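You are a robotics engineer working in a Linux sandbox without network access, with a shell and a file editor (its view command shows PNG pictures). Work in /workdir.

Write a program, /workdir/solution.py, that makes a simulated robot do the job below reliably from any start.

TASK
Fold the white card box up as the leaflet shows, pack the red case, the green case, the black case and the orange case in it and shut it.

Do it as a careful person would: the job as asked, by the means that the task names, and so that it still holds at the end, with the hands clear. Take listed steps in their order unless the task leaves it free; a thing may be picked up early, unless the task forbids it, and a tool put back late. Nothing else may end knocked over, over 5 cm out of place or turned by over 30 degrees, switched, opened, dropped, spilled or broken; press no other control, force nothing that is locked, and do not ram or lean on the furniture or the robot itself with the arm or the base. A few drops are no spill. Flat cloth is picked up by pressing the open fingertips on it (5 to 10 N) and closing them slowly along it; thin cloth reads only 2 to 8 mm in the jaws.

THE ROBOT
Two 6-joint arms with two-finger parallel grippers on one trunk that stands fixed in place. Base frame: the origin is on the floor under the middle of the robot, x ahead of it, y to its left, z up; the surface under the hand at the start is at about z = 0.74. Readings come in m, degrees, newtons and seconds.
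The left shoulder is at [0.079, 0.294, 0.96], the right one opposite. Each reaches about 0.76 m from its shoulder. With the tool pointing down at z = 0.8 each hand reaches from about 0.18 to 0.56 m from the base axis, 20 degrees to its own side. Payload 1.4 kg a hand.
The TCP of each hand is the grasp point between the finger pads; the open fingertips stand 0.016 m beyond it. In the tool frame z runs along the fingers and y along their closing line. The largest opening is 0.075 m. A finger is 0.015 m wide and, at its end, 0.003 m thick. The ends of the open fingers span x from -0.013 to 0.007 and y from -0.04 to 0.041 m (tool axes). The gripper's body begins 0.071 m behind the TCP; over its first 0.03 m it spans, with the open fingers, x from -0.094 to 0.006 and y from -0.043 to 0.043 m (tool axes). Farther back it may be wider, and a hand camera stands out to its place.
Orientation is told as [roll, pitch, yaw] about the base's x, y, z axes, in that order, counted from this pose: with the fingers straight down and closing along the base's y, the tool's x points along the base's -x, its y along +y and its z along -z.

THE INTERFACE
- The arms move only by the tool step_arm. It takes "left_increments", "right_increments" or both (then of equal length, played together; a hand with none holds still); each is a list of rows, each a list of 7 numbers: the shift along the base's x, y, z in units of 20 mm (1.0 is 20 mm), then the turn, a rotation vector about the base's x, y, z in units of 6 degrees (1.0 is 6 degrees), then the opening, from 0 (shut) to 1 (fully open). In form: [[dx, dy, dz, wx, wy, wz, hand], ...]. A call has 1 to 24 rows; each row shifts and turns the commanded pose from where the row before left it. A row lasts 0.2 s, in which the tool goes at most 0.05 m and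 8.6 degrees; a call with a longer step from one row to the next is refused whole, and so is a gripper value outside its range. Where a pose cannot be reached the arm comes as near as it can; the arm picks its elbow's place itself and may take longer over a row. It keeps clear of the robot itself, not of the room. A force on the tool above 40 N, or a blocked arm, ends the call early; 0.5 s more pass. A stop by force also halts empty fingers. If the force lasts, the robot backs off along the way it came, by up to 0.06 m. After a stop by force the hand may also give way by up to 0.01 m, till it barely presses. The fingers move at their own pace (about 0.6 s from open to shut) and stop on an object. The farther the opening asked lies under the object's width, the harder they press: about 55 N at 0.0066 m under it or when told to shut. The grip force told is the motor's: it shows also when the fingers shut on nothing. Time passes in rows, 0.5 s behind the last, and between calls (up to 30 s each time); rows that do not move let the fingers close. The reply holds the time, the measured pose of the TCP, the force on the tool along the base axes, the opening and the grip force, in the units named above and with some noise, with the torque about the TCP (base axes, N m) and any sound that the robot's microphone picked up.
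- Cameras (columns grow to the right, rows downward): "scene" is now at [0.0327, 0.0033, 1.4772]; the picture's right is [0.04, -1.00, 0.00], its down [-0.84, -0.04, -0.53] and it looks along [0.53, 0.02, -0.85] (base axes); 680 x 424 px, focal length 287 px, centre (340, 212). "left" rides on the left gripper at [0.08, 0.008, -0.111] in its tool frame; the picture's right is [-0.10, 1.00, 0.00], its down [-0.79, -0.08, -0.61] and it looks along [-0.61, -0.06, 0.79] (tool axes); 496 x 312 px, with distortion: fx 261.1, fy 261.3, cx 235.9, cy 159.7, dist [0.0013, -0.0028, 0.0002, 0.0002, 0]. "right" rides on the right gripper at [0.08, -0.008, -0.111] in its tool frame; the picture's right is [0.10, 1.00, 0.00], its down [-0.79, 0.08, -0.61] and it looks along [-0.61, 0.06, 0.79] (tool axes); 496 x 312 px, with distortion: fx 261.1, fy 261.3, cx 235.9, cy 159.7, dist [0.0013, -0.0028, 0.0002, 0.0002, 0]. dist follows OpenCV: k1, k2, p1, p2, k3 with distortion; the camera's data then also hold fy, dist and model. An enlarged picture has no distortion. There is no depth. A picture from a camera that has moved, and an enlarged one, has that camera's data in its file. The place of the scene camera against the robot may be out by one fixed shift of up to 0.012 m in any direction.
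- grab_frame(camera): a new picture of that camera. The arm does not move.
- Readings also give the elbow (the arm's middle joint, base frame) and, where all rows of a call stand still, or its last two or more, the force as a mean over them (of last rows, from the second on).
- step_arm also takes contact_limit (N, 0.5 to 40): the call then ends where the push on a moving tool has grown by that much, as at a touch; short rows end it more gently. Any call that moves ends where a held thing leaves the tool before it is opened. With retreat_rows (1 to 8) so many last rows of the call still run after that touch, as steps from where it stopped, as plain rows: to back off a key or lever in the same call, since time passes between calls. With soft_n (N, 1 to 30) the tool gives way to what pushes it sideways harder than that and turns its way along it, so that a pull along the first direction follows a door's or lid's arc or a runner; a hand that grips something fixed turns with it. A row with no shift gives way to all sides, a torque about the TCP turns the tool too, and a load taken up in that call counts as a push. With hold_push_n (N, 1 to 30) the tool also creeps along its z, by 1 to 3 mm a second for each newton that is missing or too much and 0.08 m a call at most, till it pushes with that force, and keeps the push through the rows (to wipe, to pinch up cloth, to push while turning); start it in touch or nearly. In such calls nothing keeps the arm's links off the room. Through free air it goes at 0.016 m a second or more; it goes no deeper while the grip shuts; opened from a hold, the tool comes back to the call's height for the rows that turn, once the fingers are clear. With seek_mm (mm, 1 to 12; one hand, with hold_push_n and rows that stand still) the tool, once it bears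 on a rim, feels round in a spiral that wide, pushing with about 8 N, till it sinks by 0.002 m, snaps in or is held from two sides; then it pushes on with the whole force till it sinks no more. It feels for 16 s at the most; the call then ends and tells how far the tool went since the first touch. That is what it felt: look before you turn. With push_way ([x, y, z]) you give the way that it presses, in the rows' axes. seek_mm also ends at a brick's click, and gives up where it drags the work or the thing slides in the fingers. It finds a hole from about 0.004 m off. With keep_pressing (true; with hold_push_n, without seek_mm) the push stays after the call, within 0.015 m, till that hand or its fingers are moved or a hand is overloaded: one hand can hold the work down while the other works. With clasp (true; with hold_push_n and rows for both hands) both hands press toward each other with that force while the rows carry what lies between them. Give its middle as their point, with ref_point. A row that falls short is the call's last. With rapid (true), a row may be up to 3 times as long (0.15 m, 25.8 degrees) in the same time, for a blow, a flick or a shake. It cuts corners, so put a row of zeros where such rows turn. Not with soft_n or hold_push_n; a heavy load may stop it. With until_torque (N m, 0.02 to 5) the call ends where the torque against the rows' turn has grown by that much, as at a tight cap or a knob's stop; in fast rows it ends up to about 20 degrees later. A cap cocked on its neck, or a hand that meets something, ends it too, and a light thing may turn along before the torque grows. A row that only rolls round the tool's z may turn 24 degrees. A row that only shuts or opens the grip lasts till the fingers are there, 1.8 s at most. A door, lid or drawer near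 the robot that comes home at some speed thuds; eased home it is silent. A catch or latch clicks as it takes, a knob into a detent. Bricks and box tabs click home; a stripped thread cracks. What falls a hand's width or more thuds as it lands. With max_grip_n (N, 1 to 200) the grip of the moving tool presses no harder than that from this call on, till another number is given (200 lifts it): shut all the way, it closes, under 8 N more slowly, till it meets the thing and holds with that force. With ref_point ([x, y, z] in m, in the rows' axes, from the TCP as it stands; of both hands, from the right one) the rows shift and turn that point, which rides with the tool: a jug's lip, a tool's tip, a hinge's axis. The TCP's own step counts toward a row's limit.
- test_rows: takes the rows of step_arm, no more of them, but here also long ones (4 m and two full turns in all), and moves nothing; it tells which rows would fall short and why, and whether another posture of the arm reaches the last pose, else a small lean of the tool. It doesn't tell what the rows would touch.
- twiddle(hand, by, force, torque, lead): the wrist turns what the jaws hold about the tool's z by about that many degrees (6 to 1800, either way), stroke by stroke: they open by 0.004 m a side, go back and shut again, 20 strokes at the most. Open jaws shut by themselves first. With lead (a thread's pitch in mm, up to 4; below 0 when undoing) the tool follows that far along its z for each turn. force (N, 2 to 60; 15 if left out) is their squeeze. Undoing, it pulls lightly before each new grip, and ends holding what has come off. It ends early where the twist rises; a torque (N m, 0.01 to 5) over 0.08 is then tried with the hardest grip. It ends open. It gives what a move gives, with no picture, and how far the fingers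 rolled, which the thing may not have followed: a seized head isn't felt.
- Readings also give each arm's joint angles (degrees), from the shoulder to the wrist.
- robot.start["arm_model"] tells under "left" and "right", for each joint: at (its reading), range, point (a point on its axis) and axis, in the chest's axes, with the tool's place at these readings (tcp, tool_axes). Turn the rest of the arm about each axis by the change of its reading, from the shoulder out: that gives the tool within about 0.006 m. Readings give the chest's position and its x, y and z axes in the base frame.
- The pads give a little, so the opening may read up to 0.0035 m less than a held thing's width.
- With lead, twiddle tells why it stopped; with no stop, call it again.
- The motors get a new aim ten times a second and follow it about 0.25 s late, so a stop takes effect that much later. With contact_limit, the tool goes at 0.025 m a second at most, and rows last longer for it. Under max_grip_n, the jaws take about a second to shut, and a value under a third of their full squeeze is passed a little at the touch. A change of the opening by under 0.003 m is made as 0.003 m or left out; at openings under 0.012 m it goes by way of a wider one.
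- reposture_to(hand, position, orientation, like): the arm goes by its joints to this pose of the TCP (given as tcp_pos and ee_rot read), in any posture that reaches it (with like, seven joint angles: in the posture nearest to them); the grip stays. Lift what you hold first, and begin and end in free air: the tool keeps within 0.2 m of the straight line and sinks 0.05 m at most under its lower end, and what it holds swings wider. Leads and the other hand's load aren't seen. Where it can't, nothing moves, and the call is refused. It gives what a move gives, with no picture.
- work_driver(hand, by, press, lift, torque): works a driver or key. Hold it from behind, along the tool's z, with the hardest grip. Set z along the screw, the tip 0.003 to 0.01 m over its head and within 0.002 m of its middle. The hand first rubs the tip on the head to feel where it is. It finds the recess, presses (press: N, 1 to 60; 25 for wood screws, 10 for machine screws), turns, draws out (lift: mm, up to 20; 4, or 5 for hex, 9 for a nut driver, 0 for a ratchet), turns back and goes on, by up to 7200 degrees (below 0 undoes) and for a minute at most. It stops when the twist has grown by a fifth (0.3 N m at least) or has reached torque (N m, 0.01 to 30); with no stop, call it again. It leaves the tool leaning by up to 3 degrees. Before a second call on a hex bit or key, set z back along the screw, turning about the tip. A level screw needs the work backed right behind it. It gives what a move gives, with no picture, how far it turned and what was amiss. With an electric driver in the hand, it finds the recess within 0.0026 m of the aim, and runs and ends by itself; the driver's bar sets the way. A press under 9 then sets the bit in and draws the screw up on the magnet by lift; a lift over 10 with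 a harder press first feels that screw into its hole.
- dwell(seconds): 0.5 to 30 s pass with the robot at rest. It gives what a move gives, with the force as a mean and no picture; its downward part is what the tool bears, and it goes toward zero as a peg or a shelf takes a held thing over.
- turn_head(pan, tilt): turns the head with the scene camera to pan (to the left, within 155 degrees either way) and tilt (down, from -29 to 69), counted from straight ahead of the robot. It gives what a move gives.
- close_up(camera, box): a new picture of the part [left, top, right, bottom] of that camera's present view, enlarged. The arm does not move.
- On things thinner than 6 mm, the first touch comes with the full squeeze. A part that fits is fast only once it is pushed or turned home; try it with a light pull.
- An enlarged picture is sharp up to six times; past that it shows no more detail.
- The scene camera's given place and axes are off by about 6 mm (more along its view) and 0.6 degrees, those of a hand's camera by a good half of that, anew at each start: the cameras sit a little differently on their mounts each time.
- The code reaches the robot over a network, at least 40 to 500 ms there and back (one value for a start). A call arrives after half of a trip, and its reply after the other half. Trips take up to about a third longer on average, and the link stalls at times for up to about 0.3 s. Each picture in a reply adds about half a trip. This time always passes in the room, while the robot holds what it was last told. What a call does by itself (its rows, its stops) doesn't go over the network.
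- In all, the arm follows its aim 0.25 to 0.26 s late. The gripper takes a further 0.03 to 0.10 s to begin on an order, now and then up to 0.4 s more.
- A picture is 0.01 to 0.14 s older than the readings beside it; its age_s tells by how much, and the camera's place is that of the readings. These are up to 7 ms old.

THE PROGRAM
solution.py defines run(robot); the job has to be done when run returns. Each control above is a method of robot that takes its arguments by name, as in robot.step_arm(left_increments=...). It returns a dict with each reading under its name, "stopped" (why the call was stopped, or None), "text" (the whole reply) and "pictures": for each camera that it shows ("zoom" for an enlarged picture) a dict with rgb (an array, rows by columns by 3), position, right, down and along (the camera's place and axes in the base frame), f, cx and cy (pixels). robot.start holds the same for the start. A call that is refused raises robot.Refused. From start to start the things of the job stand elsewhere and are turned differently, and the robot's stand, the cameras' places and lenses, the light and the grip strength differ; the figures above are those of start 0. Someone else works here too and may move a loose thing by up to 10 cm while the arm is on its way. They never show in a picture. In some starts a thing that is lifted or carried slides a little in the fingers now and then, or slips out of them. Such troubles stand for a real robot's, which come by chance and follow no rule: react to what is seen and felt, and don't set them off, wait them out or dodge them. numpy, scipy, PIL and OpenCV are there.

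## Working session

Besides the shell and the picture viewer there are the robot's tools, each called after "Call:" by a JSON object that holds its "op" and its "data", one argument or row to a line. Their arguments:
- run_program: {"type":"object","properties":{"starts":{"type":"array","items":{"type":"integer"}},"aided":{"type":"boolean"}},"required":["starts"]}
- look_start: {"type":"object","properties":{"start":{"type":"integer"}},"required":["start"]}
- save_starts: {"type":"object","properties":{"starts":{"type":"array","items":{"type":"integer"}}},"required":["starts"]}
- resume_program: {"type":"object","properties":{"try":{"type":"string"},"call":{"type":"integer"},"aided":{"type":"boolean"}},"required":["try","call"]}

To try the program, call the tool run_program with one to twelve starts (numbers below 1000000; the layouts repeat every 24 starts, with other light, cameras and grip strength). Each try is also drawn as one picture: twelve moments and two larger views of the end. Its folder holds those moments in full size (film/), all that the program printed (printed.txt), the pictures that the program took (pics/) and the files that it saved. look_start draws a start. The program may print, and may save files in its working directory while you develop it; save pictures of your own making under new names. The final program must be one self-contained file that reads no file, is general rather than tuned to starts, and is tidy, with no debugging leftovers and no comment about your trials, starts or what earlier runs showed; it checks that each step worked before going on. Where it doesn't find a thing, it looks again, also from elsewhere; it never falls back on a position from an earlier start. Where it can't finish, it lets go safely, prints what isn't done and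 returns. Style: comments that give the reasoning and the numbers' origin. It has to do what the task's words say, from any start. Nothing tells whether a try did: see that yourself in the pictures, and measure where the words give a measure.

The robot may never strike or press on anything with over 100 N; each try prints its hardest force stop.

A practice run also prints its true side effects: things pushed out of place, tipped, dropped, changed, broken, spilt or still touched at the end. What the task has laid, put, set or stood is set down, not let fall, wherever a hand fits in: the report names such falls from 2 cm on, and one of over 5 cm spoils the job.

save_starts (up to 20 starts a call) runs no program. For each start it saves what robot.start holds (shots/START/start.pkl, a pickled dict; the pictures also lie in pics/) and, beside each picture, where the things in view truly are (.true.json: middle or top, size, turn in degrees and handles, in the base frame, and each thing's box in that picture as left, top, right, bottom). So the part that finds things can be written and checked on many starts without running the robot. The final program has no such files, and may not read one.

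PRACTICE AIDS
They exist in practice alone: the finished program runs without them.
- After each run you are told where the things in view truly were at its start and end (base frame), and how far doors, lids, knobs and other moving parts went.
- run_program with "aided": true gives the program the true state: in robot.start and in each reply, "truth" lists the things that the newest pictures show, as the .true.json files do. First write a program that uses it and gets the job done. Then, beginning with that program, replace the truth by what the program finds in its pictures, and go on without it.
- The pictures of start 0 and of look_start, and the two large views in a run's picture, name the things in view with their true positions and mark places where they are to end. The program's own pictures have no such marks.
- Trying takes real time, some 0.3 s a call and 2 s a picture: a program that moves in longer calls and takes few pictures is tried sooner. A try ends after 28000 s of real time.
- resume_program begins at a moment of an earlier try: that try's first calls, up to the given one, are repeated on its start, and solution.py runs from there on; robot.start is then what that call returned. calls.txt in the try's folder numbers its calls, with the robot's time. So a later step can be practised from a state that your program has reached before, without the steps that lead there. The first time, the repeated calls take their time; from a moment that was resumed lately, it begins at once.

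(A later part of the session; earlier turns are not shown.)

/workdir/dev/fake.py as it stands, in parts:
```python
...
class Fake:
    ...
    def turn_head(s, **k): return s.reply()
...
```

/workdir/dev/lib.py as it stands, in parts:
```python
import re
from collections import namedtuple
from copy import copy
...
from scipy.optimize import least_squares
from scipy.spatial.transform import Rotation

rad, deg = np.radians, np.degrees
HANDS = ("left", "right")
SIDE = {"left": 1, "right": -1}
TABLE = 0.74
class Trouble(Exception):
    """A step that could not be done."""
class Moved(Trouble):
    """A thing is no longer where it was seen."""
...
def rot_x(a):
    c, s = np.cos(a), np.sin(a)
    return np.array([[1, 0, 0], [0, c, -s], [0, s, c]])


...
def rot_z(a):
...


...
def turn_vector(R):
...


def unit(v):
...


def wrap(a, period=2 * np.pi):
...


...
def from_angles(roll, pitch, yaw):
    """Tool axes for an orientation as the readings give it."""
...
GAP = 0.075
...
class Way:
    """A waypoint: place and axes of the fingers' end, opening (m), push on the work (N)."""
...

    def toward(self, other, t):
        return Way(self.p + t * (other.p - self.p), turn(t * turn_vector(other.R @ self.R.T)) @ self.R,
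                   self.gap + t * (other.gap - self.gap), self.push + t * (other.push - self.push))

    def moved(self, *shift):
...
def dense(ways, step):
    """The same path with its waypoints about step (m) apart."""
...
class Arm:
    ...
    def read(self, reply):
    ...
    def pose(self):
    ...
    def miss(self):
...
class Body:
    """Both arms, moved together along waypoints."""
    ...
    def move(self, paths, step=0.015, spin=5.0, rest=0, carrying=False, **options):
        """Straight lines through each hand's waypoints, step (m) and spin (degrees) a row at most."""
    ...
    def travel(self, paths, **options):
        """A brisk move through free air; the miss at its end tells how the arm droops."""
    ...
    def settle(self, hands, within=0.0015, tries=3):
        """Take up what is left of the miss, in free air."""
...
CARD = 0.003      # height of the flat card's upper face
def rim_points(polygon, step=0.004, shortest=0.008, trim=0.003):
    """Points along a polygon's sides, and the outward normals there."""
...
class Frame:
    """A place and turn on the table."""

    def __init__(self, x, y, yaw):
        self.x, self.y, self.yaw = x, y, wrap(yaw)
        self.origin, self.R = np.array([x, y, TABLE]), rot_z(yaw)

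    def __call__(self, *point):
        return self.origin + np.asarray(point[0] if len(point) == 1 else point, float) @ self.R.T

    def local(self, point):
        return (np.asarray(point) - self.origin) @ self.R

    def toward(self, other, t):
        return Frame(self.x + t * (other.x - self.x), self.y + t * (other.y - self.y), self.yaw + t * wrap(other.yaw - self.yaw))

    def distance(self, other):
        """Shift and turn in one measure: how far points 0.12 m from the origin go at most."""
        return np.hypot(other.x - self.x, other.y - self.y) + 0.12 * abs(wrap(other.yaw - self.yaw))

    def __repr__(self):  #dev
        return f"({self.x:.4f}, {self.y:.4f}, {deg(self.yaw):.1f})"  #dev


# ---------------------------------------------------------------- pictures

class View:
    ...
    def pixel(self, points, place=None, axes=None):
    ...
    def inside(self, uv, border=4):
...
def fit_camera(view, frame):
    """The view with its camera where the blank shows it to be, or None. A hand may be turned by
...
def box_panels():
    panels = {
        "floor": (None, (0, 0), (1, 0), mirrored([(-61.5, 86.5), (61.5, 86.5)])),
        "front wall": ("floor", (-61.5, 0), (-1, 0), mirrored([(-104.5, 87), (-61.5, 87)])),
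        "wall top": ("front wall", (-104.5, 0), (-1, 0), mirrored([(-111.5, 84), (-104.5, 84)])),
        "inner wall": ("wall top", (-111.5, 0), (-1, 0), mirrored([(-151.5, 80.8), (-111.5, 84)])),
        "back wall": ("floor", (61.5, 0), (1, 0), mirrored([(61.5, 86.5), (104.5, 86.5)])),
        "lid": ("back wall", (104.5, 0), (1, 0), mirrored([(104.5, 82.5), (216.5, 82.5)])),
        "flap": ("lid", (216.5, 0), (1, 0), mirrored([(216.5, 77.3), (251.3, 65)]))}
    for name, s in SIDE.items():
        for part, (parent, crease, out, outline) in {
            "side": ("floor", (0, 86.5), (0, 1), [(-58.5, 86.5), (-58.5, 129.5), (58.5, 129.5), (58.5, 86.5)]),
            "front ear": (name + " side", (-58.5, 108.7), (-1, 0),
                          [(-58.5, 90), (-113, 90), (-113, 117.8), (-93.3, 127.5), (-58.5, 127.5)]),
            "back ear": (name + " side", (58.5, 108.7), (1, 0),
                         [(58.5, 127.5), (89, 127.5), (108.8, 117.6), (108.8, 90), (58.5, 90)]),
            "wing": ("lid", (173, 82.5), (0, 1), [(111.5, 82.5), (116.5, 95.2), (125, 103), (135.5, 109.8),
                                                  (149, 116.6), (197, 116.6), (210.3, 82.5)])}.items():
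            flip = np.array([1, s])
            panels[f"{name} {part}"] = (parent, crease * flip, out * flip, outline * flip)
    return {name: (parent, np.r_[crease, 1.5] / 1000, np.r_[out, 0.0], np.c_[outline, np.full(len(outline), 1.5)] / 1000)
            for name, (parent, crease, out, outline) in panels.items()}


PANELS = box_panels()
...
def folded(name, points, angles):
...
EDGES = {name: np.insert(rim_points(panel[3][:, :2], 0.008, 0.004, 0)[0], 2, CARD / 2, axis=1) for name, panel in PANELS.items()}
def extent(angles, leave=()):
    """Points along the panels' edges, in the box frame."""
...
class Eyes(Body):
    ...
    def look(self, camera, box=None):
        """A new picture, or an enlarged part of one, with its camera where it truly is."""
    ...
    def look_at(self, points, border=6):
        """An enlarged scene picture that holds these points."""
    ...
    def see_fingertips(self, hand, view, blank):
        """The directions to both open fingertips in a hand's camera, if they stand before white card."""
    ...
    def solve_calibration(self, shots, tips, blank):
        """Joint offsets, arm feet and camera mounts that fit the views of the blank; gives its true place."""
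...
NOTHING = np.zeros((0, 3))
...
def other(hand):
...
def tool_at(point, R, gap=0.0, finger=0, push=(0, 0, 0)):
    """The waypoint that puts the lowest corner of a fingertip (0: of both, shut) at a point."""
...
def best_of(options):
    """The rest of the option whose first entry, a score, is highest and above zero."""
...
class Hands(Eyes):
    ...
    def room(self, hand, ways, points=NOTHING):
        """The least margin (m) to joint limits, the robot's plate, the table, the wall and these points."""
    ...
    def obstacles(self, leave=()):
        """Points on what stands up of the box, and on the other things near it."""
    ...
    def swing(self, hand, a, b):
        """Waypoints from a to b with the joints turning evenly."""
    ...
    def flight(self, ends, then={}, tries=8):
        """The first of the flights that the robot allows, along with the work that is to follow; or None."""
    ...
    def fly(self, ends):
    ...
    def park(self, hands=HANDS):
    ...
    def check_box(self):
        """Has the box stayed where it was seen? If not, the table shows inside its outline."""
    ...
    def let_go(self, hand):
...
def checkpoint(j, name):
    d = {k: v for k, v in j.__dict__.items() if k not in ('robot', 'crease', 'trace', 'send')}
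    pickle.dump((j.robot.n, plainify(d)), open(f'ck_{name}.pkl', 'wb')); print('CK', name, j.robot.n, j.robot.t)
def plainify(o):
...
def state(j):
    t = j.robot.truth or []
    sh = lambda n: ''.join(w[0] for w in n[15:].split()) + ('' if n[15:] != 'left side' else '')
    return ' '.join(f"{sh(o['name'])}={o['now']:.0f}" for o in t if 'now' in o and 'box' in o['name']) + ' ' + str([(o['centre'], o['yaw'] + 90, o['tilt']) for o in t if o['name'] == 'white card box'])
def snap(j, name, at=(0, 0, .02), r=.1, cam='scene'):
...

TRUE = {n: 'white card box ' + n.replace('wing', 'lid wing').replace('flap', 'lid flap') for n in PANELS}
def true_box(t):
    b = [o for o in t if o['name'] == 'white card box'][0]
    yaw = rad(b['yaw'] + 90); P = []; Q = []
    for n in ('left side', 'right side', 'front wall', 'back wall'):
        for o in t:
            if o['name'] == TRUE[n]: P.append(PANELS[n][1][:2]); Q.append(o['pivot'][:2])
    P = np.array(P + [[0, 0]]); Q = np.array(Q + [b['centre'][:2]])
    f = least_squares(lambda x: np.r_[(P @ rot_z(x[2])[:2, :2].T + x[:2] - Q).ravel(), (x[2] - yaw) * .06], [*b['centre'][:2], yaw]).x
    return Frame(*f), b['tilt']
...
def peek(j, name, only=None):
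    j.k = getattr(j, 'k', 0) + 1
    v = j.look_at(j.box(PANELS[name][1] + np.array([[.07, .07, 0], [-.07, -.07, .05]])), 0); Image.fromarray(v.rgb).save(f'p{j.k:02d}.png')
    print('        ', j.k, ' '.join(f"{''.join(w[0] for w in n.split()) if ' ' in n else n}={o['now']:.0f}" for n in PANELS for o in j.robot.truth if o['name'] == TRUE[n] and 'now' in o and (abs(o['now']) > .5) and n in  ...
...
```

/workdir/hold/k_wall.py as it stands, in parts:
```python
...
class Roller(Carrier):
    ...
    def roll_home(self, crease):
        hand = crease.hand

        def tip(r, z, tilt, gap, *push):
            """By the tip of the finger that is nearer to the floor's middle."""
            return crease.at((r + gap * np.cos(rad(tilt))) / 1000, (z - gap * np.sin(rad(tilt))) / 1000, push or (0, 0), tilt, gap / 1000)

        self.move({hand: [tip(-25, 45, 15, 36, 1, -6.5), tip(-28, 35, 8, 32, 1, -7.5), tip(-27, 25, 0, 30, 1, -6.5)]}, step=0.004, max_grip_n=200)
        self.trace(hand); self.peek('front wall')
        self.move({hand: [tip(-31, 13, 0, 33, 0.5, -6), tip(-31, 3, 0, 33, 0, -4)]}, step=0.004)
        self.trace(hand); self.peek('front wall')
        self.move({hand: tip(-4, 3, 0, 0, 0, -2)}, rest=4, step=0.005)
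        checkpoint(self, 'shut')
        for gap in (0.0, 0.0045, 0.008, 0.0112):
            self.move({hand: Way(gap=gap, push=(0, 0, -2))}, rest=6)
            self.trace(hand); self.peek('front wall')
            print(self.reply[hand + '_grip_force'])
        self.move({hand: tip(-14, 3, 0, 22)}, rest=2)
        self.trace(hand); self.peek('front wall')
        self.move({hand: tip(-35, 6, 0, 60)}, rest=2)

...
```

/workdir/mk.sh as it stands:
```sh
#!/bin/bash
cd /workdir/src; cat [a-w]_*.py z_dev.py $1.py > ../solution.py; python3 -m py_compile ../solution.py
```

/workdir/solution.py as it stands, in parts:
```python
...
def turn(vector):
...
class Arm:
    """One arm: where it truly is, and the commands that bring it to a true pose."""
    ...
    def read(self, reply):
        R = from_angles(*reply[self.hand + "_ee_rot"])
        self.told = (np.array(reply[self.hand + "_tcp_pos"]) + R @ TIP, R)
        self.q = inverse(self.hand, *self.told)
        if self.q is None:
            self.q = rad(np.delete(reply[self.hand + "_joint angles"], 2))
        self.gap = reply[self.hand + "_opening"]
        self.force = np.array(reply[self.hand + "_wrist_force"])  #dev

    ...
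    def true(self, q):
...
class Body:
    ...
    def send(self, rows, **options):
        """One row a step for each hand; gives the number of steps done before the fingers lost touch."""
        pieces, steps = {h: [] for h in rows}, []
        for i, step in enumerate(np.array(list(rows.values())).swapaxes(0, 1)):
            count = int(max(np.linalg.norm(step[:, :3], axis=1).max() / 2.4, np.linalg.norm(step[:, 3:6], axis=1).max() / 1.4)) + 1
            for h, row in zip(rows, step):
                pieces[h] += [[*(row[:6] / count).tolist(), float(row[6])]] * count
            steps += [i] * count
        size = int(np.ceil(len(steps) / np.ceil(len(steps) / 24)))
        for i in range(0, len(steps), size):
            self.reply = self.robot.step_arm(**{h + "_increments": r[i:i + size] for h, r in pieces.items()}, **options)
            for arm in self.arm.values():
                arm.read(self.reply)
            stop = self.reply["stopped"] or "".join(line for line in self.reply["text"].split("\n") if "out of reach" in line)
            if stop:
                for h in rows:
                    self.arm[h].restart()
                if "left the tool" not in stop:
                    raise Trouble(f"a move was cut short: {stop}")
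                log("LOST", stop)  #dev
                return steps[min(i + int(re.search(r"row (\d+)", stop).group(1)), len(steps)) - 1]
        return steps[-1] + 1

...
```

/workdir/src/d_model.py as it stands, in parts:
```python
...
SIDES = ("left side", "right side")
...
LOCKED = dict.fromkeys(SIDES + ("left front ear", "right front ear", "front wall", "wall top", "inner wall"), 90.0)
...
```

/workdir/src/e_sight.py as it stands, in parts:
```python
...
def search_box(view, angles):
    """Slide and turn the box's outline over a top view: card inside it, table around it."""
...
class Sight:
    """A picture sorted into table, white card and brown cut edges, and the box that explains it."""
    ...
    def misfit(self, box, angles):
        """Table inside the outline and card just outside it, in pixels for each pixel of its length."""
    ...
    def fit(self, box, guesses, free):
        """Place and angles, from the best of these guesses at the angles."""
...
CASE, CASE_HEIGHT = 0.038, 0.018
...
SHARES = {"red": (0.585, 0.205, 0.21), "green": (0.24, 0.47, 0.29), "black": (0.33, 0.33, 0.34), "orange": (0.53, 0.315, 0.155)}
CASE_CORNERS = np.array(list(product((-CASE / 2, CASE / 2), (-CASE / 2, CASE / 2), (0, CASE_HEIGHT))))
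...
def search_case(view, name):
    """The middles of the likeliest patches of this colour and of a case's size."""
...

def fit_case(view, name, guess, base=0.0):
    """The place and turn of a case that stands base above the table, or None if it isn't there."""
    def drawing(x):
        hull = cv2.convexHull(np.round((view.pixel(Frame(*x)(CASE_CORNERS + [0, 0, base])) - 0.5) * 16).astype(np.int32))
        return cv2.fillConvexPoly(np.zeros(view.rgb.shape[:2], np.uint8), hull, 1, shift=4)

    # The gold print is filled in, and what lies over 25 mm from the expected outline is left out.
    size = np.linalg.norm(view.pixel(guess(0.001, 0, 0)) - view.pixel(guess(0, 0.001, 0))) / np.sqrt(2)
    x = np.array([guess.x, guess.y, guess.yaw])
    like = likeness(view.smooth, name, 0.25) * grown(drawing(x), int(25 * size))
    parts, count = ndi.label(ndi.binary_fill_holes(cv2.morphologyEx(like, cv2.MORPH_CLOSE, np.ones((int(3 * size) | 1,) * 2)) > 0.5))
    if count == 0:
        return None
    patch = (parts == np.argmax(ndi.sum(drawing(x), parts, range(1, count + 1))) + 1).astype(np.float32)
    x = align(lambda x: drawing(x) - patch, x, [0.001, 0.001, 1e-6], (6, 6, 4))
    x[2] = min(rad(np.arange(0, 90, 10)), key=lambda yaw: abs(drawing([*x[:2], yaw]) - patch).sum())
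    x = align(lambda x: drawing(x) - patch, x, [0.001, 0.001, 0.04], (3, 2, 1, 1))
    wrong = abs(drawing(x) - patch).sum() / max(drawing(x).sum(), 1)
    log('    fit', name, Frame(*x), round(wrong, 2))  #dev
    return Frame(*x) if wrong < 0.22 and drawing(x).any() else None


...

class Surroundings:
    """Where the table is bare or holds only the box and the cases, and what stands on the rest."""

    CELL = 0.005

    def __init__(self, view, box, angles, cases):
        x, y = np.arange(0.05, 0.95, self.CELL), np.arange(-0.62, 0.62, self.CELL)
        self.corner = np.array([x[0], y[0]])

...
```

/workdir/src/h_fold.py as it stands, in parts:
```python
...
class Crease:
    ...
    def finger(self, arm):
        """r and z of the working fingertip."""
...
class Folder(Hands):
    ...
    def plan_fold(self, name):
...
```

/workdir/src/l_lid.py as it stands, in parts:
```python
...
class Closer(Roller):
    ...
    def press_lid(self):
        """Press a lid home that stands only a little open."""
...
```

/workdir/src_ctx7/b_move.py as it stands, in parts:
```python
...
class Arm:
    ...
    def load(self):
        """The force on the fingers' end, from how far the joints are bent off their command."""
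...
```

```bash
cd /workdir; python3 - <<'E'
p='/workdir/src/c_see.py'; s=open(p).read()
s=s.replace('''    """A place and turn on the table."""

    def __init__(self, x, y, yaw):
        self.x, self.y, self.yaw = x, y, wrap(yaw)
        self.origin, self.R = np.array([x, y, TABLE]), rot_z(yaw)
''','''    """A place and turn on the table, or base above it."""

    def __init__(self, x, y, yaw, base=0.0):
        self.x, self.y, self.yaw, self.base = x, y, wrap(yaw), base
        self.origin, self.R = np.array([x, y, TABLE + base]), rot_z(yaw)
''')
s=s.replace('''    def toward(self, other, t):
        return Frame(self.x + t * (other.x - self.x), self.y + t * (other.y - self.y), self.yaw + t * wrap(other.yaw - self.yaw))
''','''    def toward(self, other, shift, spin):
        """So many shares of the way and of the turn to another frame."""
        return Frame(self.x + shift * (other.x - self.x), self.y + shift * (other.y - self.y), self.yaw + spin * wrap(other.yaw - self.yaw))
''')
open(p,'w').write(s)
p='/workdir/src/e_sight.py'; s=open(p).read()
s=s.replace('''def fit_case(view, name, guess, base=0.0):
    """The place and turn of a case that stands base above the table, or None if it isn't there."""''','''def fit_case(view, name, guess):
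    """The place and turn of a case, or None if it isn't about where it is guessed to be."""''')
s=s.replace("view.pixel(Frame(*x)(CASE_CORNERS + [0, 0, base]))","view.pixel(Frame(*x, guess.base)(CASE_CORNERS))")
s=s.replace("    return Frame(*x) if wrong","    return Frame(*x, guess.base) if wrong")
open(p,'w').write(s)
p='/workdir/src/a_kin.py'; s=open(p).read()
s=s.replace("from collections import namedtuple","from collections import Counter, namedtuple").replace("from scipy.spatial.transform","from scipy.spatial import KDTree\nfrom scipy.spatial.transform")
open(p,'w').write(s)
E
cat > src/m_carry.py <<'E'


# ---------------------------------------------------------------- moving the box and the cases

# Places for the cases in the box frame: clear of the flap, which comes down behind the front wall.
SLOTS = list(product((0.025, -0.018), (0.03, -0.03)))
CASE_RIM = np.insert(rim_points(CASE_CORNERS[[0, 2, 6, 4], :2], 0.006, 0.004, 0)[0], 2, CASE_HEIGHT, axis=1)


def riding(frame, grip, lift=0.0, gap=None):
    """The waypoint of a grip that is given in a frame."""
    return Way(frame(grip.p) + [0, 0, lift], frame.R @ grip.R, grip.gap if gap is None else gap, grip.push)


def footprint(angles):
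    """Points on the edges of the box's panels and within them, in the box frame."""
    return np.vstack([folded(name, np.vstack([points, (points + points.mean(0)) / 2]), angles) for name, points in EDGES.items()])


def distances(places, points):
    """How far each place is from the nearest of the points, seen from above."""
    return KDTree(points[:, :2]).query(np.atleast_2d(places)[:, :2])[0] if len(points) else np.ones(len(np.atleast_2d(places)))


class Carrier(Closer):
    """Slides the box to where the hands can work on it, and carries the cases."""

    def clearance(self, place):
        """How far the box would be from other things and from the robot's plate, and its floor from tipping off the table."""
        points = place(extent(self.angles))
        return min(self.around.clearance(points).min(), points[:, 0].min() - 0.15, place.x - self.around.front - 0.03)

    def box_grips(self):
        """Grips (cost, wall, waypoint in the box frame): 22 mm deep on a standing side, or else
        with the open fingertips pressed on the floor, where they hold better than the table does."""
        standing = [name for name in SIDES if self.angles[name] > 55]
        for name, upright, yaw, pitch in product(standing, (False, True), (0, 180), (0, 15, -15, -30)):
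            s, lean = np.sign(PANELS[name][1][1]), 0 if upright else 90 - self.angles[name]
            point = (0, s * (0.0865 + 0.02 * np.sin(rad(lean))), 0.021)
            yield 1e-4 * abs(pitch) + 0.002 * upright, name, Way(point, rot_x(rad(-s * lean)) @ from_angles(0, pitch, yaw), 0.035)
        for yaw, pitch in product(range(0, 360, 45), (0, -20)) if not standing else ():
            yield 1e-4 * abs(pitch), "floor", tool_at(np.array([0, 0, CARD]), from_angles(0, pitch, yaw), 0.07, push=(0, 0, -12))

    def plan_carry(self, target):
        """Hand, grip and places on the way to target; only a part of the way, if no grip lasts for all of it."""
        least, options = min(0.01, self.clearance(self.box) - 0.003), []
        grips = [(min(self.room(h, [riding(self.box, grip)], self.obstacles([wall])), 0.012), cost, h, grip)
                 for cost, wall, grip in self.box_grips() for h in HANDS]
        for lead in (1, 2, 0.5):
            path = [self.box.toward(target, t ** (1 / lead), t ** lead) for t in np.linspace(0, 1, 13)]
            if min(map(self.clearance, path)) > least:
                for margin, cost, hand, grip in grips:
                    count = 0
                    while count < len(path) and (left := min(margin, self.room(hand, [riding(path[count], grip)], self.around.points))) > 0:
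                        margin, count = left, count + 1
                    options.append((count - 5.5 + margin - cost - 0.001 * (lead != 1), hand, grip, path[:count]))
        return best_of(options)

    def carry(self, hand, grip, path):
        self.fly({hand: riding(self.box, grip, 0.03)})
        self.check_box()
        self.move({hand: riding(self.box, grip).moved(0, 0, 0)}, step=0.008)
        if grip.push.any():
            self.move({hand: [riding(place, grip) for place in path]}, step=0.006, spin=2.0)
            self.let_go(hand)
        else:
            self.move({hand: Way(gap=0.0)}, rest=4, max_grip_n=20)
            if self.arm[hand].gap < 0.001:
                raise Trouble("the fingers missed the side wall")
            ways = [riding(place, grip, 0.004, 0.0) for place in path] + [riding(path[-1], grip, 0, 0.0)]
            self.move({hand: ways}, step=0.01, spin=3.0, carrying=True)
            self.move({hand: Way(gap=grip.gap)}, rest=2)
        self.box = path[-1]

    def packed(self, name):
        if name not in self.cases:
            return False
        u, v, _ = self.box.local(self.cases[name](CASE_CORNERS)).T
        return u.min() > -0.047 and u.max() < 0.057 and abs(v).max() < 0.076

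    def case_points(self, leave):
        return np.vstack([NOTHING] + [case(CASE_RIM) for name, case in self.cases.items() if name != leave])

    def plan_case(self, name, places, yaws):
        """Hand, grip and last waypoint that bring a case to one of the places (cost, point), turned to one of the yaws."""
        points, grips, options = np.vstack([self.obstacles(), self.case_points(name)]), [], []
        # The fingers turn a case square to themselves, so they may stand askew by 20 degrees.
        for hand, quarter, skew, pitch in product(HANDS, range(0, 360, 90), (0, 20, -20), (0, -15, -30, -42, 15)):
            grip = Way((0, 0, 0.007), from_angles(0, pitch, quarter + skew), 0.07 if skew else 0.06)
            margin = min(self.room(hand, [riding(self.cases[name], grip)], points), 0.01)
            if margin > 0:
                grips.append((margin - 1e-4 * abs(pitch) - 2e-4 * abs(skew), hand, pitch, grip))
        for hand, pitch in {grip[1:3] for grip in grips}:
            score, _, _, grip = max((g for g in grips if g[1:3] == (hand, pitch)), key=lambda g: g[0])
            for (cost, point), yaw in product(places, yaws):
                end = Way(point + grip.p, from_angles(0, pitch, yaw), 0.05)
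                margin = min(self.room(hand, [end], points), 0.008)
                if margin > 0:
                    spin = np.linalg.norm(turn_vector(end.R @ riding(self.cases[name], grip).R.T))
                    options.append((1 + score + margin - cost - 0.001 * spin, hand, grip, end))
        return best_of(options)

    def move_case(self, name, hand, grip, end):
        """Carry a case no higher than it takes to clear what lies on the way."""
        arm, case = self.arm[hand], self.cases.pop(name)
        self.fly({hand: riding(case, grip, 0.06)})
        seen = fit_case(self.look(hand), name, case) or fit_case(self.look_at(case(2 * CASE_CORNERS)), name, case)
        log('   seen', name, case, seen)  #dev
        if seen is None or abs(wrap(seen.yaw - case.yaw, np.pi / 2)) > 0.2 or np.linalg.norm(seen.origin - case.origin) > 0.015:
            raise Moved(f"the {name} case has been moved")
        start = riding(Frame(seen.x, seen.y, case.yaw + wrap(seen.yaw - case.yaw, np.pi / 2), case.base), grip)
        self.move({hand: start.moved(0, 0, 0.025)})
        self.settle([hand])
        self.move({hand: start}, step=0.008)
        self.move({hand: Way(gap=0.0)}, rest=4, max_grip_n=15)
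        if abs(arm.gap - CASE) > 0.006:
            self.move({hand: start}, rest=2)
            raise Trouble(f"the fingers missed the {name} case")
        points = np.vstack([self.obstacles(), self.case_points(name)])
        ways = dense([Way(w.p, w.R, 0.0) for w in [start] + self.swing(hand, start, end)], 0.015)
        for way in ways:
            near = points[np.linalg.norm(points[:, :2] - way.p[:2], axis=1) < 0.055]
            way.p[2] = near[:, 2].max(initial=TABLE + 0.005) + 0.018
        self.move({hand: ways}, step=0.018, carrying=True)
        self.settle([hand])
        self.move({hand: [Way(end.p), Way(push=(0, 0, -2))]}, step=0.006, carrying=True)
        self.move({hand: end}, rest=2)
        self.move({hand: end.moved(0, 0, 0.03)})

    def pack(self, name):
        others = np.array([case.origin for other_name, case in self.cases.items() if other_name != name]).reshape(-1, 3)
        points = [self.box(u, v, CARD) for u, v in SLOTS]
        free = [(0.01 * np.linalg.norm(p - self.cases[name].origin), p) for p in points if distances(p, others)[0] > 0.036]
        try:
            plan = self.plan_case(name, free, deg(self.box.yaw) + np.array([0, 180]))
        except Trouble:
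            self.set_aside(name, NOTHING, NOTHING)
        else:
            self.move_case(name, *plan)

    def set_aside(self, name, busy, later):
        """Put a case down within easy reach, clear of the busy points and if possible of those needed later."""
        grid = np.array(list(product(np.arange(self.around.front + 0.04, 0.66, 0.015), np.arange(-0.45, 0.45, 0.015), [TABLE])))
        busy = np.vstack([busy, self.box(footprint(self.angles))])
        clear = np.min([self.around.clearance(grid), distances(grid, busy) - 0.015, distances(grid, self.case_points(name))], axis=0)
        reach = np.hypot(grid[:, 0] - 0.06, abs(grid[:, 1]) - 0.3)
        cost = (0.05 * np.linalg.norm(grid - self.cases[name].origin, axis=1) + 0.4 * np.maximum(abs(reach - 0.36) - 0.1, 0)
                - 0.6 * np.minimum(clear, 0.06) - 0.5 * np.minimum(distances(grid, later), 0.065))
        order = [i for i in np.argsort(cost) if clear[i] > 0.04]
        for first in range(0, min(len(order), 240), 24):
            try:
                plan = self.plan_case(name, [(cost[i], grid[i]) for i in order[first:first + 24:3]], range(0, 360, 45))
            except Trouble:
                continue
            log('  aside', name, plan[0], plan[2].p)  #dev
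            return self.move_case(name, *plan)
        raise Trouble(f"the {name} case can't be moved")
E
cat > src/n_job.py <<'E'


# ---------------------------------------------------------------- the job

# The leaflet's steps, each with the angle at which its panel must rest before the next one works.
FOLDS = {"left side": 62, "right side": 62, "left front ear": 72, "right front ear": 72, "left back ear": 85, "right back ear": 85,
         "wall top": 25, "front wall": 80, "right wing": 87, "left wing": 87, "flap": 33}
WALL = ("front wall", "wall top", "inner wall")
# Yaw, pitch, roll and height of the left hand for views of the blank: every wrist joint gets turned.
LOOKS = [(-30, -10, 0, .10), (0, -5, 22, .12), (20, -22, -10, .11), (-45, -25, -15, .13),
         (-85, -10, 0, .11), (-70, -5, 25, .13), (-40, 12, 0, .12)]


class Job(Carrier):
    """Look, do the first step that is still undone, and look again."""

    def __init__(self, robot):
        super().__init__(robot)
        self.tries = Counter()
        self.loose = set()      # panels that have been worked on and may stand at any angle
        self.last = None        # the step whose outcome has yet to be seen

    def views(self):
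        """The head's view of the table; then, while something is missing, the hands' views from above it."""
        yield self.overview
        yield self.look("scene")
        for hand in HANDS:
            self.fly({hand: Way((0.33, 0.2 * SIDE[hand], 0.95), from_angles(0, 10, 0), GAP)})
            view = self.look(hand)
            self.park()
            yield view

    def look_at_blank(self, hand):
        """Views of the flat blank from several poses of a hand, and of its fingertips."""
        s, middle, shots, tips = SIDE[hand], self.box(0.03, 0, 0), [], []
        for yaw, pitch, roll, height in LOOKS:
            R = from_angles(s * roll, pitch, s * yaw)
            sight = R @ self.mount[hand][1] @ unit([0, -0.2, 1])
            way = Way(middle + sight * (height + 0.12) / sight[2] - R @ self.mount[hand][0], R, GAP)
            shifts = [k * 0.02 * unit([*direction, 0]) for k in range(7) for direction in ((0.06, 0.3 * s) - way.p[:2], (1, 0))]
            way = next((w for w in map(way.moved, shifts) if self.room(hand, [w], self.obstacles()) > 0.012), None)
            paths = way and self.flight({hand: way}, tries=2)
            if paths:
                self.travel(paths)
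                view = fit_camera(self.look(hand), self.box)
                if view:
                    shots.append((hand, self.arm[hand].q, view))
                    found = self.see_fingertips(hand, view, self.box) if len(tips) < 3 else None
                    tips += [] if found is None else [found]
        self.park()
        return shots, tips

    def calibrate(self):
        """The blank's known outline serves as a target for all three cameras, and so for both arms."""
        self.park()
        self.robot.turn_head(pan=0, tilt=60)
        for _ in range(3):
            self.look("scene")
            self.see_box()
            self.around = Surroundings(self.overview, self.box, self.angles, [])
            outline = self.box(extent(self.angles))
            scene = self.look_at(outline, 10)
            (left, left_tips), (right, right_tips) = map(self.look_at_blank, HANDS)
            before, after = fit_camera(scene, self.box), fit_camera(self.look_at(outline, 10), self.box)
            if before and after and abs(after.pixel(outline) - before.pixel(outline)).max() < 2 and min(len(left), len(right)) >= 3:
                self.box = self.solve_calibration(left + right, {"left": left_tips, "right": right_tips}, scene, before, self.box)
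                return
        raise Trouble("the hands get no steady view of the blank")

    def guesses(self):
        """The angles as they were, and what the last step may have made of them."""
        changes = []
        if self.last in ("wall top", "front wall"):
            changes = [dict(zip(WALL, a)) for a in ((6, 0, 0), (25, 10, 3), (45, 5, 0), (25, 40, 13), (40, 55, 25), (54, 75, 45), (75, 70, 25))]
            changes = [{**change, **dict.fromkeys(SIDES, min(self.angles[name] for name in SIDES).clip(0, 76))} for change in changes] + [LOCKED]
        elif self.last == "lid":
            changes = [{"back wall": wall, "lid": lid, "flap": 85 if wall + lid > 150 else min(self.angles["flap"], 60)}
                       for wall, lid in ((0, 0), (25, 0), (46, 0), (46, 30), (50, 45), (70, 55), (85, 70), (88, 82), (88, 93))]
        elif self.last in PANELS:
            changes = [{self.last: angle} for angle in range(0, 111, 12)]
        return [self.angles] + [{**self.angles, **change} for change in changes]

    def see_box(self):
        guesses, box, views = self.guesses(), self.box, self.views()
        for attempt in range(5):
            if box is not None:
                sight = Sight(self.look_at(box(np.vstack([extent(guess) for guess in guesses])), 12))
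                box, angles = sight.fit(box, guesses, sorted(self.loose))
                showing, beyond = sight.misfit(box, angles)
                keep(self, sight.view, box, angles, showing, beyond)  #dev
                if showing < 1.0 and beyond < 4 and sight.view.inside(sight.view.pixel(box(extent(angles))), 0).all():
                    self.box, self.angles, self.last = box, angles, None
                    return
            view = next(views, None)
            if view is None:
                break
            box = search_box(view, self.angles if box is None else angles)
        raise Trouble("the box is not to be seen")

    def see_case(self, name):
        known = self.cases.pop(name, None)
        for view in self.views():
            for guess in search_case(view, name):
                on_card = distances(guess.origin, self.box(footprint(self.angles)))[0] < 0.02 and abs(self.box.local(guess.origin)[1]) < 0.08
                guess = Frame(guess.x, guess.y, 0, CARD * on_card)
                same = known and np.linalg.norm(guess.origin - known.origin) < 0.005
                seen = known if same else fit_case(self.look_at(guess(2 * CASE_CORNERS)), name, guess)
                if seen:
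                    self.cases[name] = seen
                    return
        raise Trouble(f"the {name} case is not to be seen")

    def survey(self):
        self.park()
        self.look("scene")
        before = self.box
        self.see_box()
        if self.angles["front wall"] > FOLDS["front wall"]:
            self.angles.update(LOCKED)
            self.loose -= LOCKED.keys()
        for name in SHARES:
            if self.tries["lid"] == 0:
                self.see_case(name)
            else:
                # Under the lid the cases can't be seen; they have gone along with the box.
                self.cases[name] = Frame(*self.box(before.local(self.cases[name].origin))[:2], self.cases[name].yaw + self.box.yaw - before.yaw, CARD)
        self.around = Surroundings(self.overview, self.box, self.angles, self.cases.values())

    def undone(self):
        """The steps that are left, in order. After two tries a panel may rest 8 degrees short."""
        if self.angles["back wall"] + self.angles["lid"] >= 175:
            return []
        folds = [name for name, angle in FOLDS.items() if self.angles[name] < angle - 8 * (self.tries[name] >= 2 and name not in WALL)]
        return folds * (self.tries["lid"] == 0) + [name for name in SHARES if not self.packed(name)] + ["lid"]

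    def methods(self, step):
        """How a step is planned, and how it is done."""
        if step == "wall top":
            return lambda _: self.plan_fold("front wall"), self.kink
        if step == "front wall":
            return self.plan_roll, self.roll
        if step == "lid":
            return self.plan_lid, self.close_lid
        return (self.plan_ear, self.fold_ear) if "ear" in step else (self.plan_fold, self.fold)

    def stations(self):
        """Where the box is best worked on: lengthwise for sides and ears, then crosswise with its lid to the left."""
        lengthwise = Frame(0.41, 0, 0) if abs(self.box.yaw) < np.pi / 2 else Frame(0.43, 0, np.pi)
        return lengthwise, Frame(max(0.36, self.around.front + 0.15), 0.02, np.pi / 2)

    def places(self, step):
        """Places for the box, the best first. Its present one wins if it is nearly as good."""
        lengthwise, crosswise = self.stations()
        if self.tries["wall top"] or not (step in SIDES or "ear" in step):
            best = crosswise
        else:
            best = lengthwise if max(self.angles[name] for name in SIDES) > 55 else self.box
        grid = [Frame(f.x + dx, f.y + dy, f.yaw + rad(spin)) for f in (lengthwise, crosswise)
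                for dx, dy, spin in product(np.arange(-0.06, 0.13, 0.02), np.arange(-0.09, 0.1, 0.03), (0, 12, -12, 25, -25))]
        places = [(best.distance(place), place) for place in grid if place.distance(self.box) > 0.015]
        for _, place in sorted(places + [(best.distance(self.box) - 0.035, self.box)], key=lambda option: option[0]):
            if place is self.box or self.clearance(place) > 0.02:
                yield place

    def plan_step(self, step):
        """The step, its plan, and how to bring the box to the place for it (None if it is there)."""
        here = self.box
        steps = [name for name in self.undone() if name in SIDES] if step in SIDES else [step]
        for place in list(self.places(step))[:200]:
            for step in steps:
                self.box, self.wary = place, 0.003 * (place is not here)
                try:
                    plan = self.methods(step)[0](step)
                    self.box, self.wary = here, 0.0
                    return step, plan, None if place is here else self.plan_carry(place)
                except Trouble:
                    continue
                finally:
                    self.box, self.wary = here, 0.0
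        raise Trouble(f"there is no place where the hands get at the {step}")

    def advance(self, step):
        """One action toward a step: clear a case away, slide the box, or do the step itself."""
        if step in SHARES:
            self.tries[step] += 1
            return self.pack(step)
        if step == "lid" and self.angles["back wall"] + self.angles["lid"] > 158:
            self.tries[step] += 1
            self.last = step
            return self.press_lid()
        step, plan, carry = self.plan_step(step)
        low = [w.p + s * w.R[:, 1] * w.gap / 2 for w in plan.work for s in (-1, 0, 1)]
        low = np.array([p for p in low if p[2] < TABLE + 0.022]).reshape(-1, 3)
        swept = np.vstack([place(footprint(self.angles)) for place in (carry[2] if carry else [self.box])])
        for name, case in self.cases.items():
            in_the_way = distances(case.origin, low)[0] < 0.048 or distances(case.origin, swept)[0] < (0.04 if carry else 0.018)
            if in_the_way and not (self.packed(name) and self.angles["front wall"] == 90):
                later = np.vstack([place(footprint({}) * 1.2) for place in self.stations()[bool(self.tries["wall top"]):]])
                return self.set_aside(name, np.vstack([low, swept]), later)
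        if carry:
            log('  carry', carry[0], carry[2][-1], len(carry[2]))  #dev
            return self.carry(*carry)
        self.tries[step] += 1
        self.last = step
        self.loose |= set(WALL if step in WALL else ("back wall", "lid") if step == "lid" else [step])
        self.methods(step)[1](plan)

    def recover(self):
        """Stop pushing, set down what is held, open the fingers a little and draw back."""
        for hand, arm in self.arm.items():
            if arm.goal.p[2] < TABLE + 0.15:
                holding = arm.goal.gap == 0 and arm.gap > 0.025
                here = Way(*arm.pose(), arm.goal.gap)
                opened = Way(gap=min(max(arm.gap + 0.014 * (arm.gap > 0.001), arm.goal.gap), GAP))
                moves = [(here, {})] + [(Way([*here.p[:2], TABLE + 0.008]), {"contact_limit": 6})] * holding + [(opened, {"rest": 2})]
                for way, options in moves + [(None, {})]:
                    try:
                        self.move({hand: way or arm.goal.moved(-0.02 * arm.goal.R[:, 2] + [0, 0, 0.01])}, step=0.006, **options)
                    except Trouble:
                        continue

    def work(self):
        """Gives the steps that are left undone."""
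        self.calibrate()
        troubles = 0
        for _ in range(90):
            try:
                self.survey()
                steps = self.undone()
                report(self, steps)  #dev
                if not steps or self.tries[steps[0]] >= 6:
                    return
                self.advance(steps[0])
            except Trouble as trouble:
                print("Trying again:", trouble)
                troubles += 1
                if troubles > 15:
                    raise
                self.recover()


def run(robot):
    job = Job(robot)
    try:
        job.work()
    except Trouble as trouble:
        print("Giving up:", trouble)
    print("Not done:", ", ".join(job.undone())) if job.undone() else print("The box is folded, packed and shut.")
E
cat > src/z_dev.py <<'E'

import pickle, glob, sys, time
from PIL import Image
np.set_printoptions(precision=2, suppress=True, linewidth=200)
PEEK = ()
class Tap:
    def __init__(s, robot, n=0):
        s._r = robot; s.n = n; s.start = robot.start; s.Refused = robot.Refused; s.truth = robot.start.get('truth'); s.t = 0
    def __getattr__(s, name):
        f = getattr(s._r, name)
        def g(**k):
            s.n += 1
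            r = f(**k)
            if r.get('pictures'): s.truth = r.get('truth')
            s.t = r.get('time', s.t)
            return r
        return g
def checkpoint(j, name):
    d = {k: v for k, v in j.__dict__.items() if k not in ('robot', 'crease', 'reply')}
    pickle.dump((j.robot.n, plainify(d)), open(f'ck_{name}.pkl', 'wb'))
def plainify(o):
    if type(o).__name__ in ('Arm', 'Way', 'Frame', 'View', 'Surroundings'): return {'__c': type(o).__name__, 'd': plainify({k: v for k, v in o.__dict__.items() if k != 'smooth'})}
    if type(o) is dict: return {k: plainify(v) for k, v in o.items()}
    if isinstance(o, (list, tuple)): return type(o)(plainify(v) for v in o)
    return o
def revive(o):
    if type(o) is dict and '__c' in o:
        c = globals()[o['__c']]; x = c.__new__(c); x.__dict__.update(revive(o['d']))
        if o['__c'] == 'View': x.smooth = cv2.GaussianBlur(x.rgb.astype(np.float32), (0, 0), 0.7)
        if o['__c'] == 'Frame': x.__dict__.setdefault('base', 0.)
        return x
    if type(o) is dict: return {k: revive(v) for k, v in o.items()}
    if isinstance(o, (list, tuple)): return type(o)(revive(v) for v in o)
    return o
def restore(robot, run, name):
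    n, d = pickle.load(open(glob.glob(f'/workdir/runs/{run}*/ck_{name}.pkl')[0], 'rb'))
    j = Job(Tap(robot, n)); j.__dict__.update(revive(d)); return j
TRUE = {n: 'white card box ' + n.replace('wing', 'lid wing').replace('flap', 'lid flap') for n in PANELS}
def true_box(t):
    b = [o for o in t if o['name'] == 'white card box'][0]
    yaw = rad(b['yaw'] + 90); P = []; Q = []
    for n in ('left side', 'right side', 'front wall', 'back wall'):
        for o in t:
            if o['name'] == TRUE[n]: P.append(PANELS[n][1][:2]); Q.append(o['pivot'][:2])
    P = np.array(P + [[0, 0]]); Q = np.array(Q + [b['centre'][:2]])
    f = least_squares(lambda x: np.r_[(P @ rot_z(x[2])[:2, :2].T + x[:2] - Q).ravel(), (x[2] - yaw) * .06], [*b['centre'][:2], yaw]).x
    return Frame(*f), b['tilt']
def short(n): return ''.join(w[0] for w in n.split()) if ' ' in n else n
def true_angles(j): return {n: o['now'] for n in PANELS for o in j.robot.truth or [] if o['name'] == TRUE[n] and 'now' in o}
def log(*a):
    with open('log.txt', 'a') as f: print(*a, file=f)
def trace(j, c, level=1):
    if level == 2: c = j.crease
    a = j.arm[c.hand]
    log('    ' * level, short(c.name), c.hand[0], (np.array(c.finger(a)) * 1000).round(), 'miss', (a.miss() @ c.site.R * 1000).round(), 'sh', round(c.shift * 1000, 1), round(c.table * 1000, 1), 'push', (a.goal.push @ c.site.R)[::2].round(1), 'gap', round(a.gap * 1000, 1))
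def peek(j, name):
    if PEEK is not True and not any(p in name for p in PEEK): return
    j.k = getattr(j, 'k', 0) + 1
    v = j.look_at(j.box(PANELS[name][1] + np.array([[.07, .07, 0], [-.07, -.07, .05]])), 0); Image.fromarray(v.rgb).save(f'p{j.k:02d}.png')
    log('        peek', j.k, ' '.join(f"{short(n)}={a:.0f}" for n, a in true_angles(j).items() if abs(a) > .5))
Body.peek = peek; Body.trace = trace
def keep(j, v, box, angles, *misfit):
    j.s = getattr(j, 's', 0) + 1
    Image.fromarray(v.rgb).save(f's{j.s:02d}.png')
    pickle.dump(plainify(dict(view=v, box=box, angles=angles, truth=j.robot.truth, prior=(j.box, j.guesses(), sorted(j.loose)))), open(f's{j.s:02d}.pkl', 'wb'))
    t = true_angles(j); e = ''
    if any(o['name'] == 'white card box' for o in j.robot.truth or []):
        b = true_box(j.robot.truth)[0]; e = np.array([(box.x - b.x) * 1000, (box.y - b.y) * 1000, deg(wrap(box.yaw - b.yaw))]).round(1)
    log(f' s{j.s}', box, e, np.round(misfit, 2), ' '.join(f"{short(n)}={angles[n]:.0f}" + (f"/{t[n]:.0f}" if n in t and abs(t[n] - angles[n]) > 2.5 else '') for n in PANELS if angles[n] and n in j.loose or abs(t.get(n, 0) - angles[n]) > 4))
class Stop(Exception): pass
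STOP = None
def report(j, steps):
    j.p = getattr(j, 'p', 0) + 1
    checkpoint(j, j.p)
    log(f'P{j.p} call {j.robot.n} t {j.robot.t:.0f} cpu {time.process_time():.0f}:', steps[:1], j.tries[steps[0]] if steps else '')
    if STOP and STOP(j, steps): raise Stop()
_print = print
def print(*a, **k):
    _print(*a, **k)
    if 'file' not in k: log('!!', *a)
_run = run
E
cat > src/x1.py <<'E'
def run(robot):
    global STOP, PEEK
    try: _run(Tap(robot))
    except Stop: pass
E
sed -i 's/_print(\*a, \*\*k)/_print(*a, **k)/' src/z_dev.py; ./mk.sh x1; cp solution.py dev/lib.py; python3 -c "import solution"; python3 -m pyflakes solution.py 2>&1 | head
```

```text
python3.13: No module named pyflakes
```

```bash
cd /workdir; cat > dev/fake.py <<'E'
"""Plans whole jobs against a contact-free kinematic stand-in."""
import sys, os, pickle, json, glob, time, numpy as np
os.makedirs('/tmp/fk',exist_ok=True); os.chdir('/tmp/fk'); sys.path.insert(0,'/workdir')
import solution as S
from solution import *
class Fake:
    Refused = RuntimeError
    def __init__(s, start):
        s.start = pickle.load(open(f'/workdir/shots/{start}/start.pkl','rb')); s.t=0
        s.st = {h: [np.array(s.start[h+'_tcp_pos']), S.from_angles(*s.start[h+'_ee_rot']), 1.0] for h in S.HANDS}; s.thing=0.003
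    def reply(s):
        r = dict(stopped=None, text='', time=s.t, pictures={}, truth=[])
        for h,(p,R,g) in s.st.items():
            r[h+'_tcp_pos']=list(p); r[h+'_ee_rot']=list(Rotation.from_matrix(R@S.DOWN).as_euler('xyz',degrees=True)); r[h+'_opening']=max(g*.075,s.thing)
            r[h+'_wrist_force']=[0,0,0]; r[h+'_joint angles']=[0]*7; r[h+'_grip_force']=0
        return r
    def step_arm(s, **k):
        for h in S.HANDS:
            rows = k.get(h+'_increments', [])
            assert len(rows)<=24
            for row in rows:
                assert np.linalg.norm(row[:3])*.02<=.05 and np.linalg.norm(row[3:6])*6<=8.6, ('row too long',h,row)
                s.st[h]=[s.st[h][0]+np.array(row[:3])*.02, S.turn(np.radians(row[3:6])*6)@s.st[h][1], row[6]]
        s.t+=.2*max(len(k.get(h+'_increments',[])) for h in S.HANDS)+.7
        return s.reply()
    def test_rows(s, **k):
        assert len({len(v) for v in k.values()})==1 and all(len(v)<=24 for v in k.values())
        return dict(text='every row is in reach')
    def turn_head(s, **k): return s.reply()
out=[]
S.log=lambda *a:None
S.Body.peek=S.Body.trace=lambda *a:None
S.Arm.pose=lambda a:(a.goal.p,a.goal.R) if hasattr(a,'goal') else a.true(a.q)
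S.fit_case=lambda v,n,g:g
class J(Job):
    def look(s,*a): return None
    def look_at(s,*a): return None
    def check_box(s): pass
    def calibrate(s): pass
    def follow(s,h,ways,**k): s.move({h:ways}); return True
    def survey(s):
        s.park(); n=s.last; s.last=None
        if n=='wall top': s.angles.update(dict(zip(WALL,(25,40,13))))
        elif n=='front wall': s.angles.update(LOCKED)
        elif n=='lid': s.angles.update({'back wall':88,'lid':93})
        elif n: s.angles[n]=75. if 'side' in n else 46. if n=='flap' else 93.
        if n: out.append(short(n)+s.who)
    def take_hold(s,plan): s.who=':'+plan.tool.hand[0]; super().take_hold(plan)
    def carry(s,h,g,path): super().carry(h,g,path); out.append(f"C{h[0]}{'F'*int(g.push.any())}({s.box.x:.2f},{s.box.y:.2f},{deg(s.box.yaw):.0f})")
    def move_case(s,n,h,g,e):
        s.robot.thing=.038
        try: super().move_case(n,h,g,e)
        finally: s.robot.thing=.003
        s.cases[n]=Frame(*e.p[:2],np.arctan2(e.R[1,1],e.R[0,1]),round(e.p[2]-TABLE-.007,4)); out.append(f"{n}:{h[0]}"+('' if s.packed(n) else f"({e.p[0]:.2f},{e.p[1]:.2f})"))
S.report=lambda j,steps:None
S.print=lambda *a:out.append('!'+' '.join(map(str,a))[14:])
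for st in map(int,sys.argv[1:]):
    j=J(Fake(st)); t=json.load(open(glob.glob(f'/workdir/shots/{st}/**/*scene*.true.json',recursive=True)[0])); t=t if isinstance(t,list) else t['things']
    j.box=true_box(t)[0]
    f=glob.glob(f'/workdir/runs/*_start{st}/full.pkl'); D=revive(pickle.load(open(f[-1],'rb'))); t=D['truth']; v=D['view']
    v.place,v.axes=j.box(D['box'].local(v.place)),j.box.R@D['box'].R.T@v.axes
    j.cases={o['name'][:-5]:Frame(*o['centre'][:2],rad(o['yaw'])) for o in t if o['name'].endswith(' case')}
    j.around=Surroundings(v,j.box,j.angles,j.cases.values())
    t0=time.time(); out.clear()
    try: j.work()
    except Trouble as e: out.append('GIVEUP')
    o=[x for i,x in enumerate(out) if i==0 or x!=out[i-1]]
    sys.stdout.write(f"{st} front {j.around.front:.2f} cpu {time.time()-t0:.0f} t {j.robot.t:.0f} "+' '.join(o)+'\n'); sys.stdout.flush()
E
export OMP_NUM_THREADS=1 OPENBLAS_NUM_THREADS=1; timeout 500 python3 dev/fake.py 1 2>&1 | tail -12
```

```text
1 front 0.28 cpu 25 t 806 ls:l orange:r(0.32,-0.30) Cl(0.41,0.00,0) rs:r lfe:l rfe:r lbe:l rbe:r red:l(0.33,0.39) green:l(0.42,0.39) Cr(0.43,0.02,90) wt:r fw:r rw:l lw:l flap:l red:l green:l black:r orange:r lid:l
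```

```bash
cd /workdir; export OMP_NUM_THREADS=1 OPENBLAS_NUM_THREADS=1; (timeout 550 python3 dev/fake.py 0 2 3 4 2>&1 | tail -12 > /tmp/a.txt) & timeout 550 python3 dev/fake.py 5 6 7 9 10 2>&1 | tail -12 > /tmp/b.txt; wait; cat /tmp/a.txt /tmp/b.txt
```

```text
    try: j.work()
         ~~~~~~^^
  File "/workdir/solution.py", line 2029, in work
    self.advance(steps[0])
    ~~~~~~~~~~~~^^^^^^^^^^
  File "/workdir/solution.py", line 1982, in advance
    return self.pack(step)
           ~~~~~~~~~^^^^^^
  File "/workdir/solution.py", line 1772, in pack
    free = [(0.01 * np.linalg.norm(p - self.cases[name].origin), p) for p in points if distances(p, others)[0] > 0.036]
                                       ~~~~~~~~~~^^^^^^
KeyError: 'green'

Traceback (most recent call last):
  File "/workdir/dev/fake.py", line 65, in <module>
    try: j.work()
         ~~~~~~^^
  File "/workdir/solution.py", line 2035, in work
    self.recover()
    ~~~~~~~~~~~~^^
  File "/workdir/solution.py", line 2011, in recover
    moves = [(here, {})] + [(Way([*here.p[:2], TABLE + 0.008]), {"contact_limit": 6})] * holding + [(opened, {"rest": 2})]
                           ~~~~~~~~~~~~~~~~~~~~~~~~~~~~~~~~~~~~~~~~~~~~~~~~~~~~~~~~~~~~^~~~~~~~~
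TypeError: can't multiply sequence by non-int of type 'numpy.bool'
```

```bash
cd /workdir; sed -i 's/holding = arm.goal.gap == 0 and arm.gap > 0.025/holding = bool(arm.goal.gap == 0 and arm.gap > 0.025)/' src/n_job.py; ./mk.sh x1; python3 - <<'E'
p='/workdir/dev/fake.py'; s=open(p).read()
s=s.replace("        s.robot.thing=.038\n","        s.robot.thing=.038; c=s.cases[n]\n").replace("finally: s.robot.thing=.003","finally: s.robot.thing=.003; s.cases[n]=c")
open(p,'w').write(s)
E
export OMP_NUM_THREADS=1 OPENBLAS_NUM_THREADS=1; (timeout 550 python3 dev/fake.py 0 2 3 4 2>&1 | tail -12 > /tmp/a.txt) & timeout 550 python3 dev/fake.py 5 6 7 9 10 2>&1 | tail -12 > /tmp/b.txt; wait; cat /tmp/a.txt /tmp/b.txt
```

```text
0 front 0.22 cpu 27 t 806 ls:r orange:r(0.31,-0.22) Cr(0.43,0.00,-180) rs:l lfe:r rfe:l lbe:r rbe:l red:l(0.39,0.39) black:r(0.51,-0.22) Cl(0.37,0.02,90) wt:r fw:r rw:l lw:l flap:l red:l green:l black:r orange:l lid:l
2 front 0.27 cpu 18 t 624 ls:r red:l(0.47,0.39) Cr(0.43,0.00,-180) rs:l lfe:r rfe:l lbe:r rbe:l Cl(0.42,0.02,90) wt:r fw:r rw:l lw:l flap:l red:l !the green case can't be moved
3 front 0.22 cpu 19 t 52 ls:l !there is no free way for the arms GIVEUP
4 front 0.27 cpu 22 t 789 red:l(0.34,0.39) ls:l green:l(0.43,0.39) Cl(0.41,0.00,0) rs:r lfe:l rfe:r lbe:l rbe:r Cr(0.42,0.02,90) wt:r fw:r rw:l lw:l flap:l red:l green:l black:r orange:r lid:l
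5 front 0.22 cpu 25 t 774 ls:l rs:r lfe:l rfe:r lbe:l orange:r(0.37,-0.24) rbe:r red:l(0.39,0.39) green:l(0.52,0.33) Cr(0.37,0.02,90) wt:r fw:r rw:l lw:l flap:l red:l green:l black:r orange:r lid:l
6 front 0.19 cpu 24 t 792 ls:l Cl(0.37,0.00,0) rs:r lfe:l rfe:r lbe:l rbe:r red:l(0.31,0.39) green:l(0.50,0.33) orange:r(0.41,-0.24) Cr(0.36,0.02,90) wt:r fw:r rw:l lw:l flap:l red:l green:l black:r orange:r lid:l
7 front 0.22 cpu 21 t 799 ls:l Cl(0.41,0.00,0) rs:r lfe:l rfe:r lbe:l rbe:r red:l(0.52,0.33) green:l(0.45,0.39) Cr(0.37,0.02,90) wt:r fw:r rw:l lw:l flap:l red:l green:l black:r orange:r lid:l
9 front 0.32 cpu 26 t 815 ls:l black:r(0.36,-0.24) Cl(0.41,0.00,0) rs:r lfe:l rfe:r lbe:l rbe:r red:l(0.41,0.39) green:l(0.50,0.39) Cr(0.47,0.02,90) wt:r !there is no room for the left hand fw:r Cr(0.47,0.02,102) rw:l Cr(0.47,0.02,90) lw:l flap:l red:l green:l black:r orange:r lid:l
10 front 0.32 cpu 23 t 616 ls:l black:r(0.39,-0.22) Cl(0.41,0.00,0) rs:r lfe:l rfe:r lbe:l rbe:r Cr(0.47,0.02,90) wt:r !there is no room for the left hand fw:r Cr(0.47,0.02,102) rw:l Cr(0.47,0.02,90) lw:l green:l(0.48,0.39) flap:l !there is no free way for the arms
```

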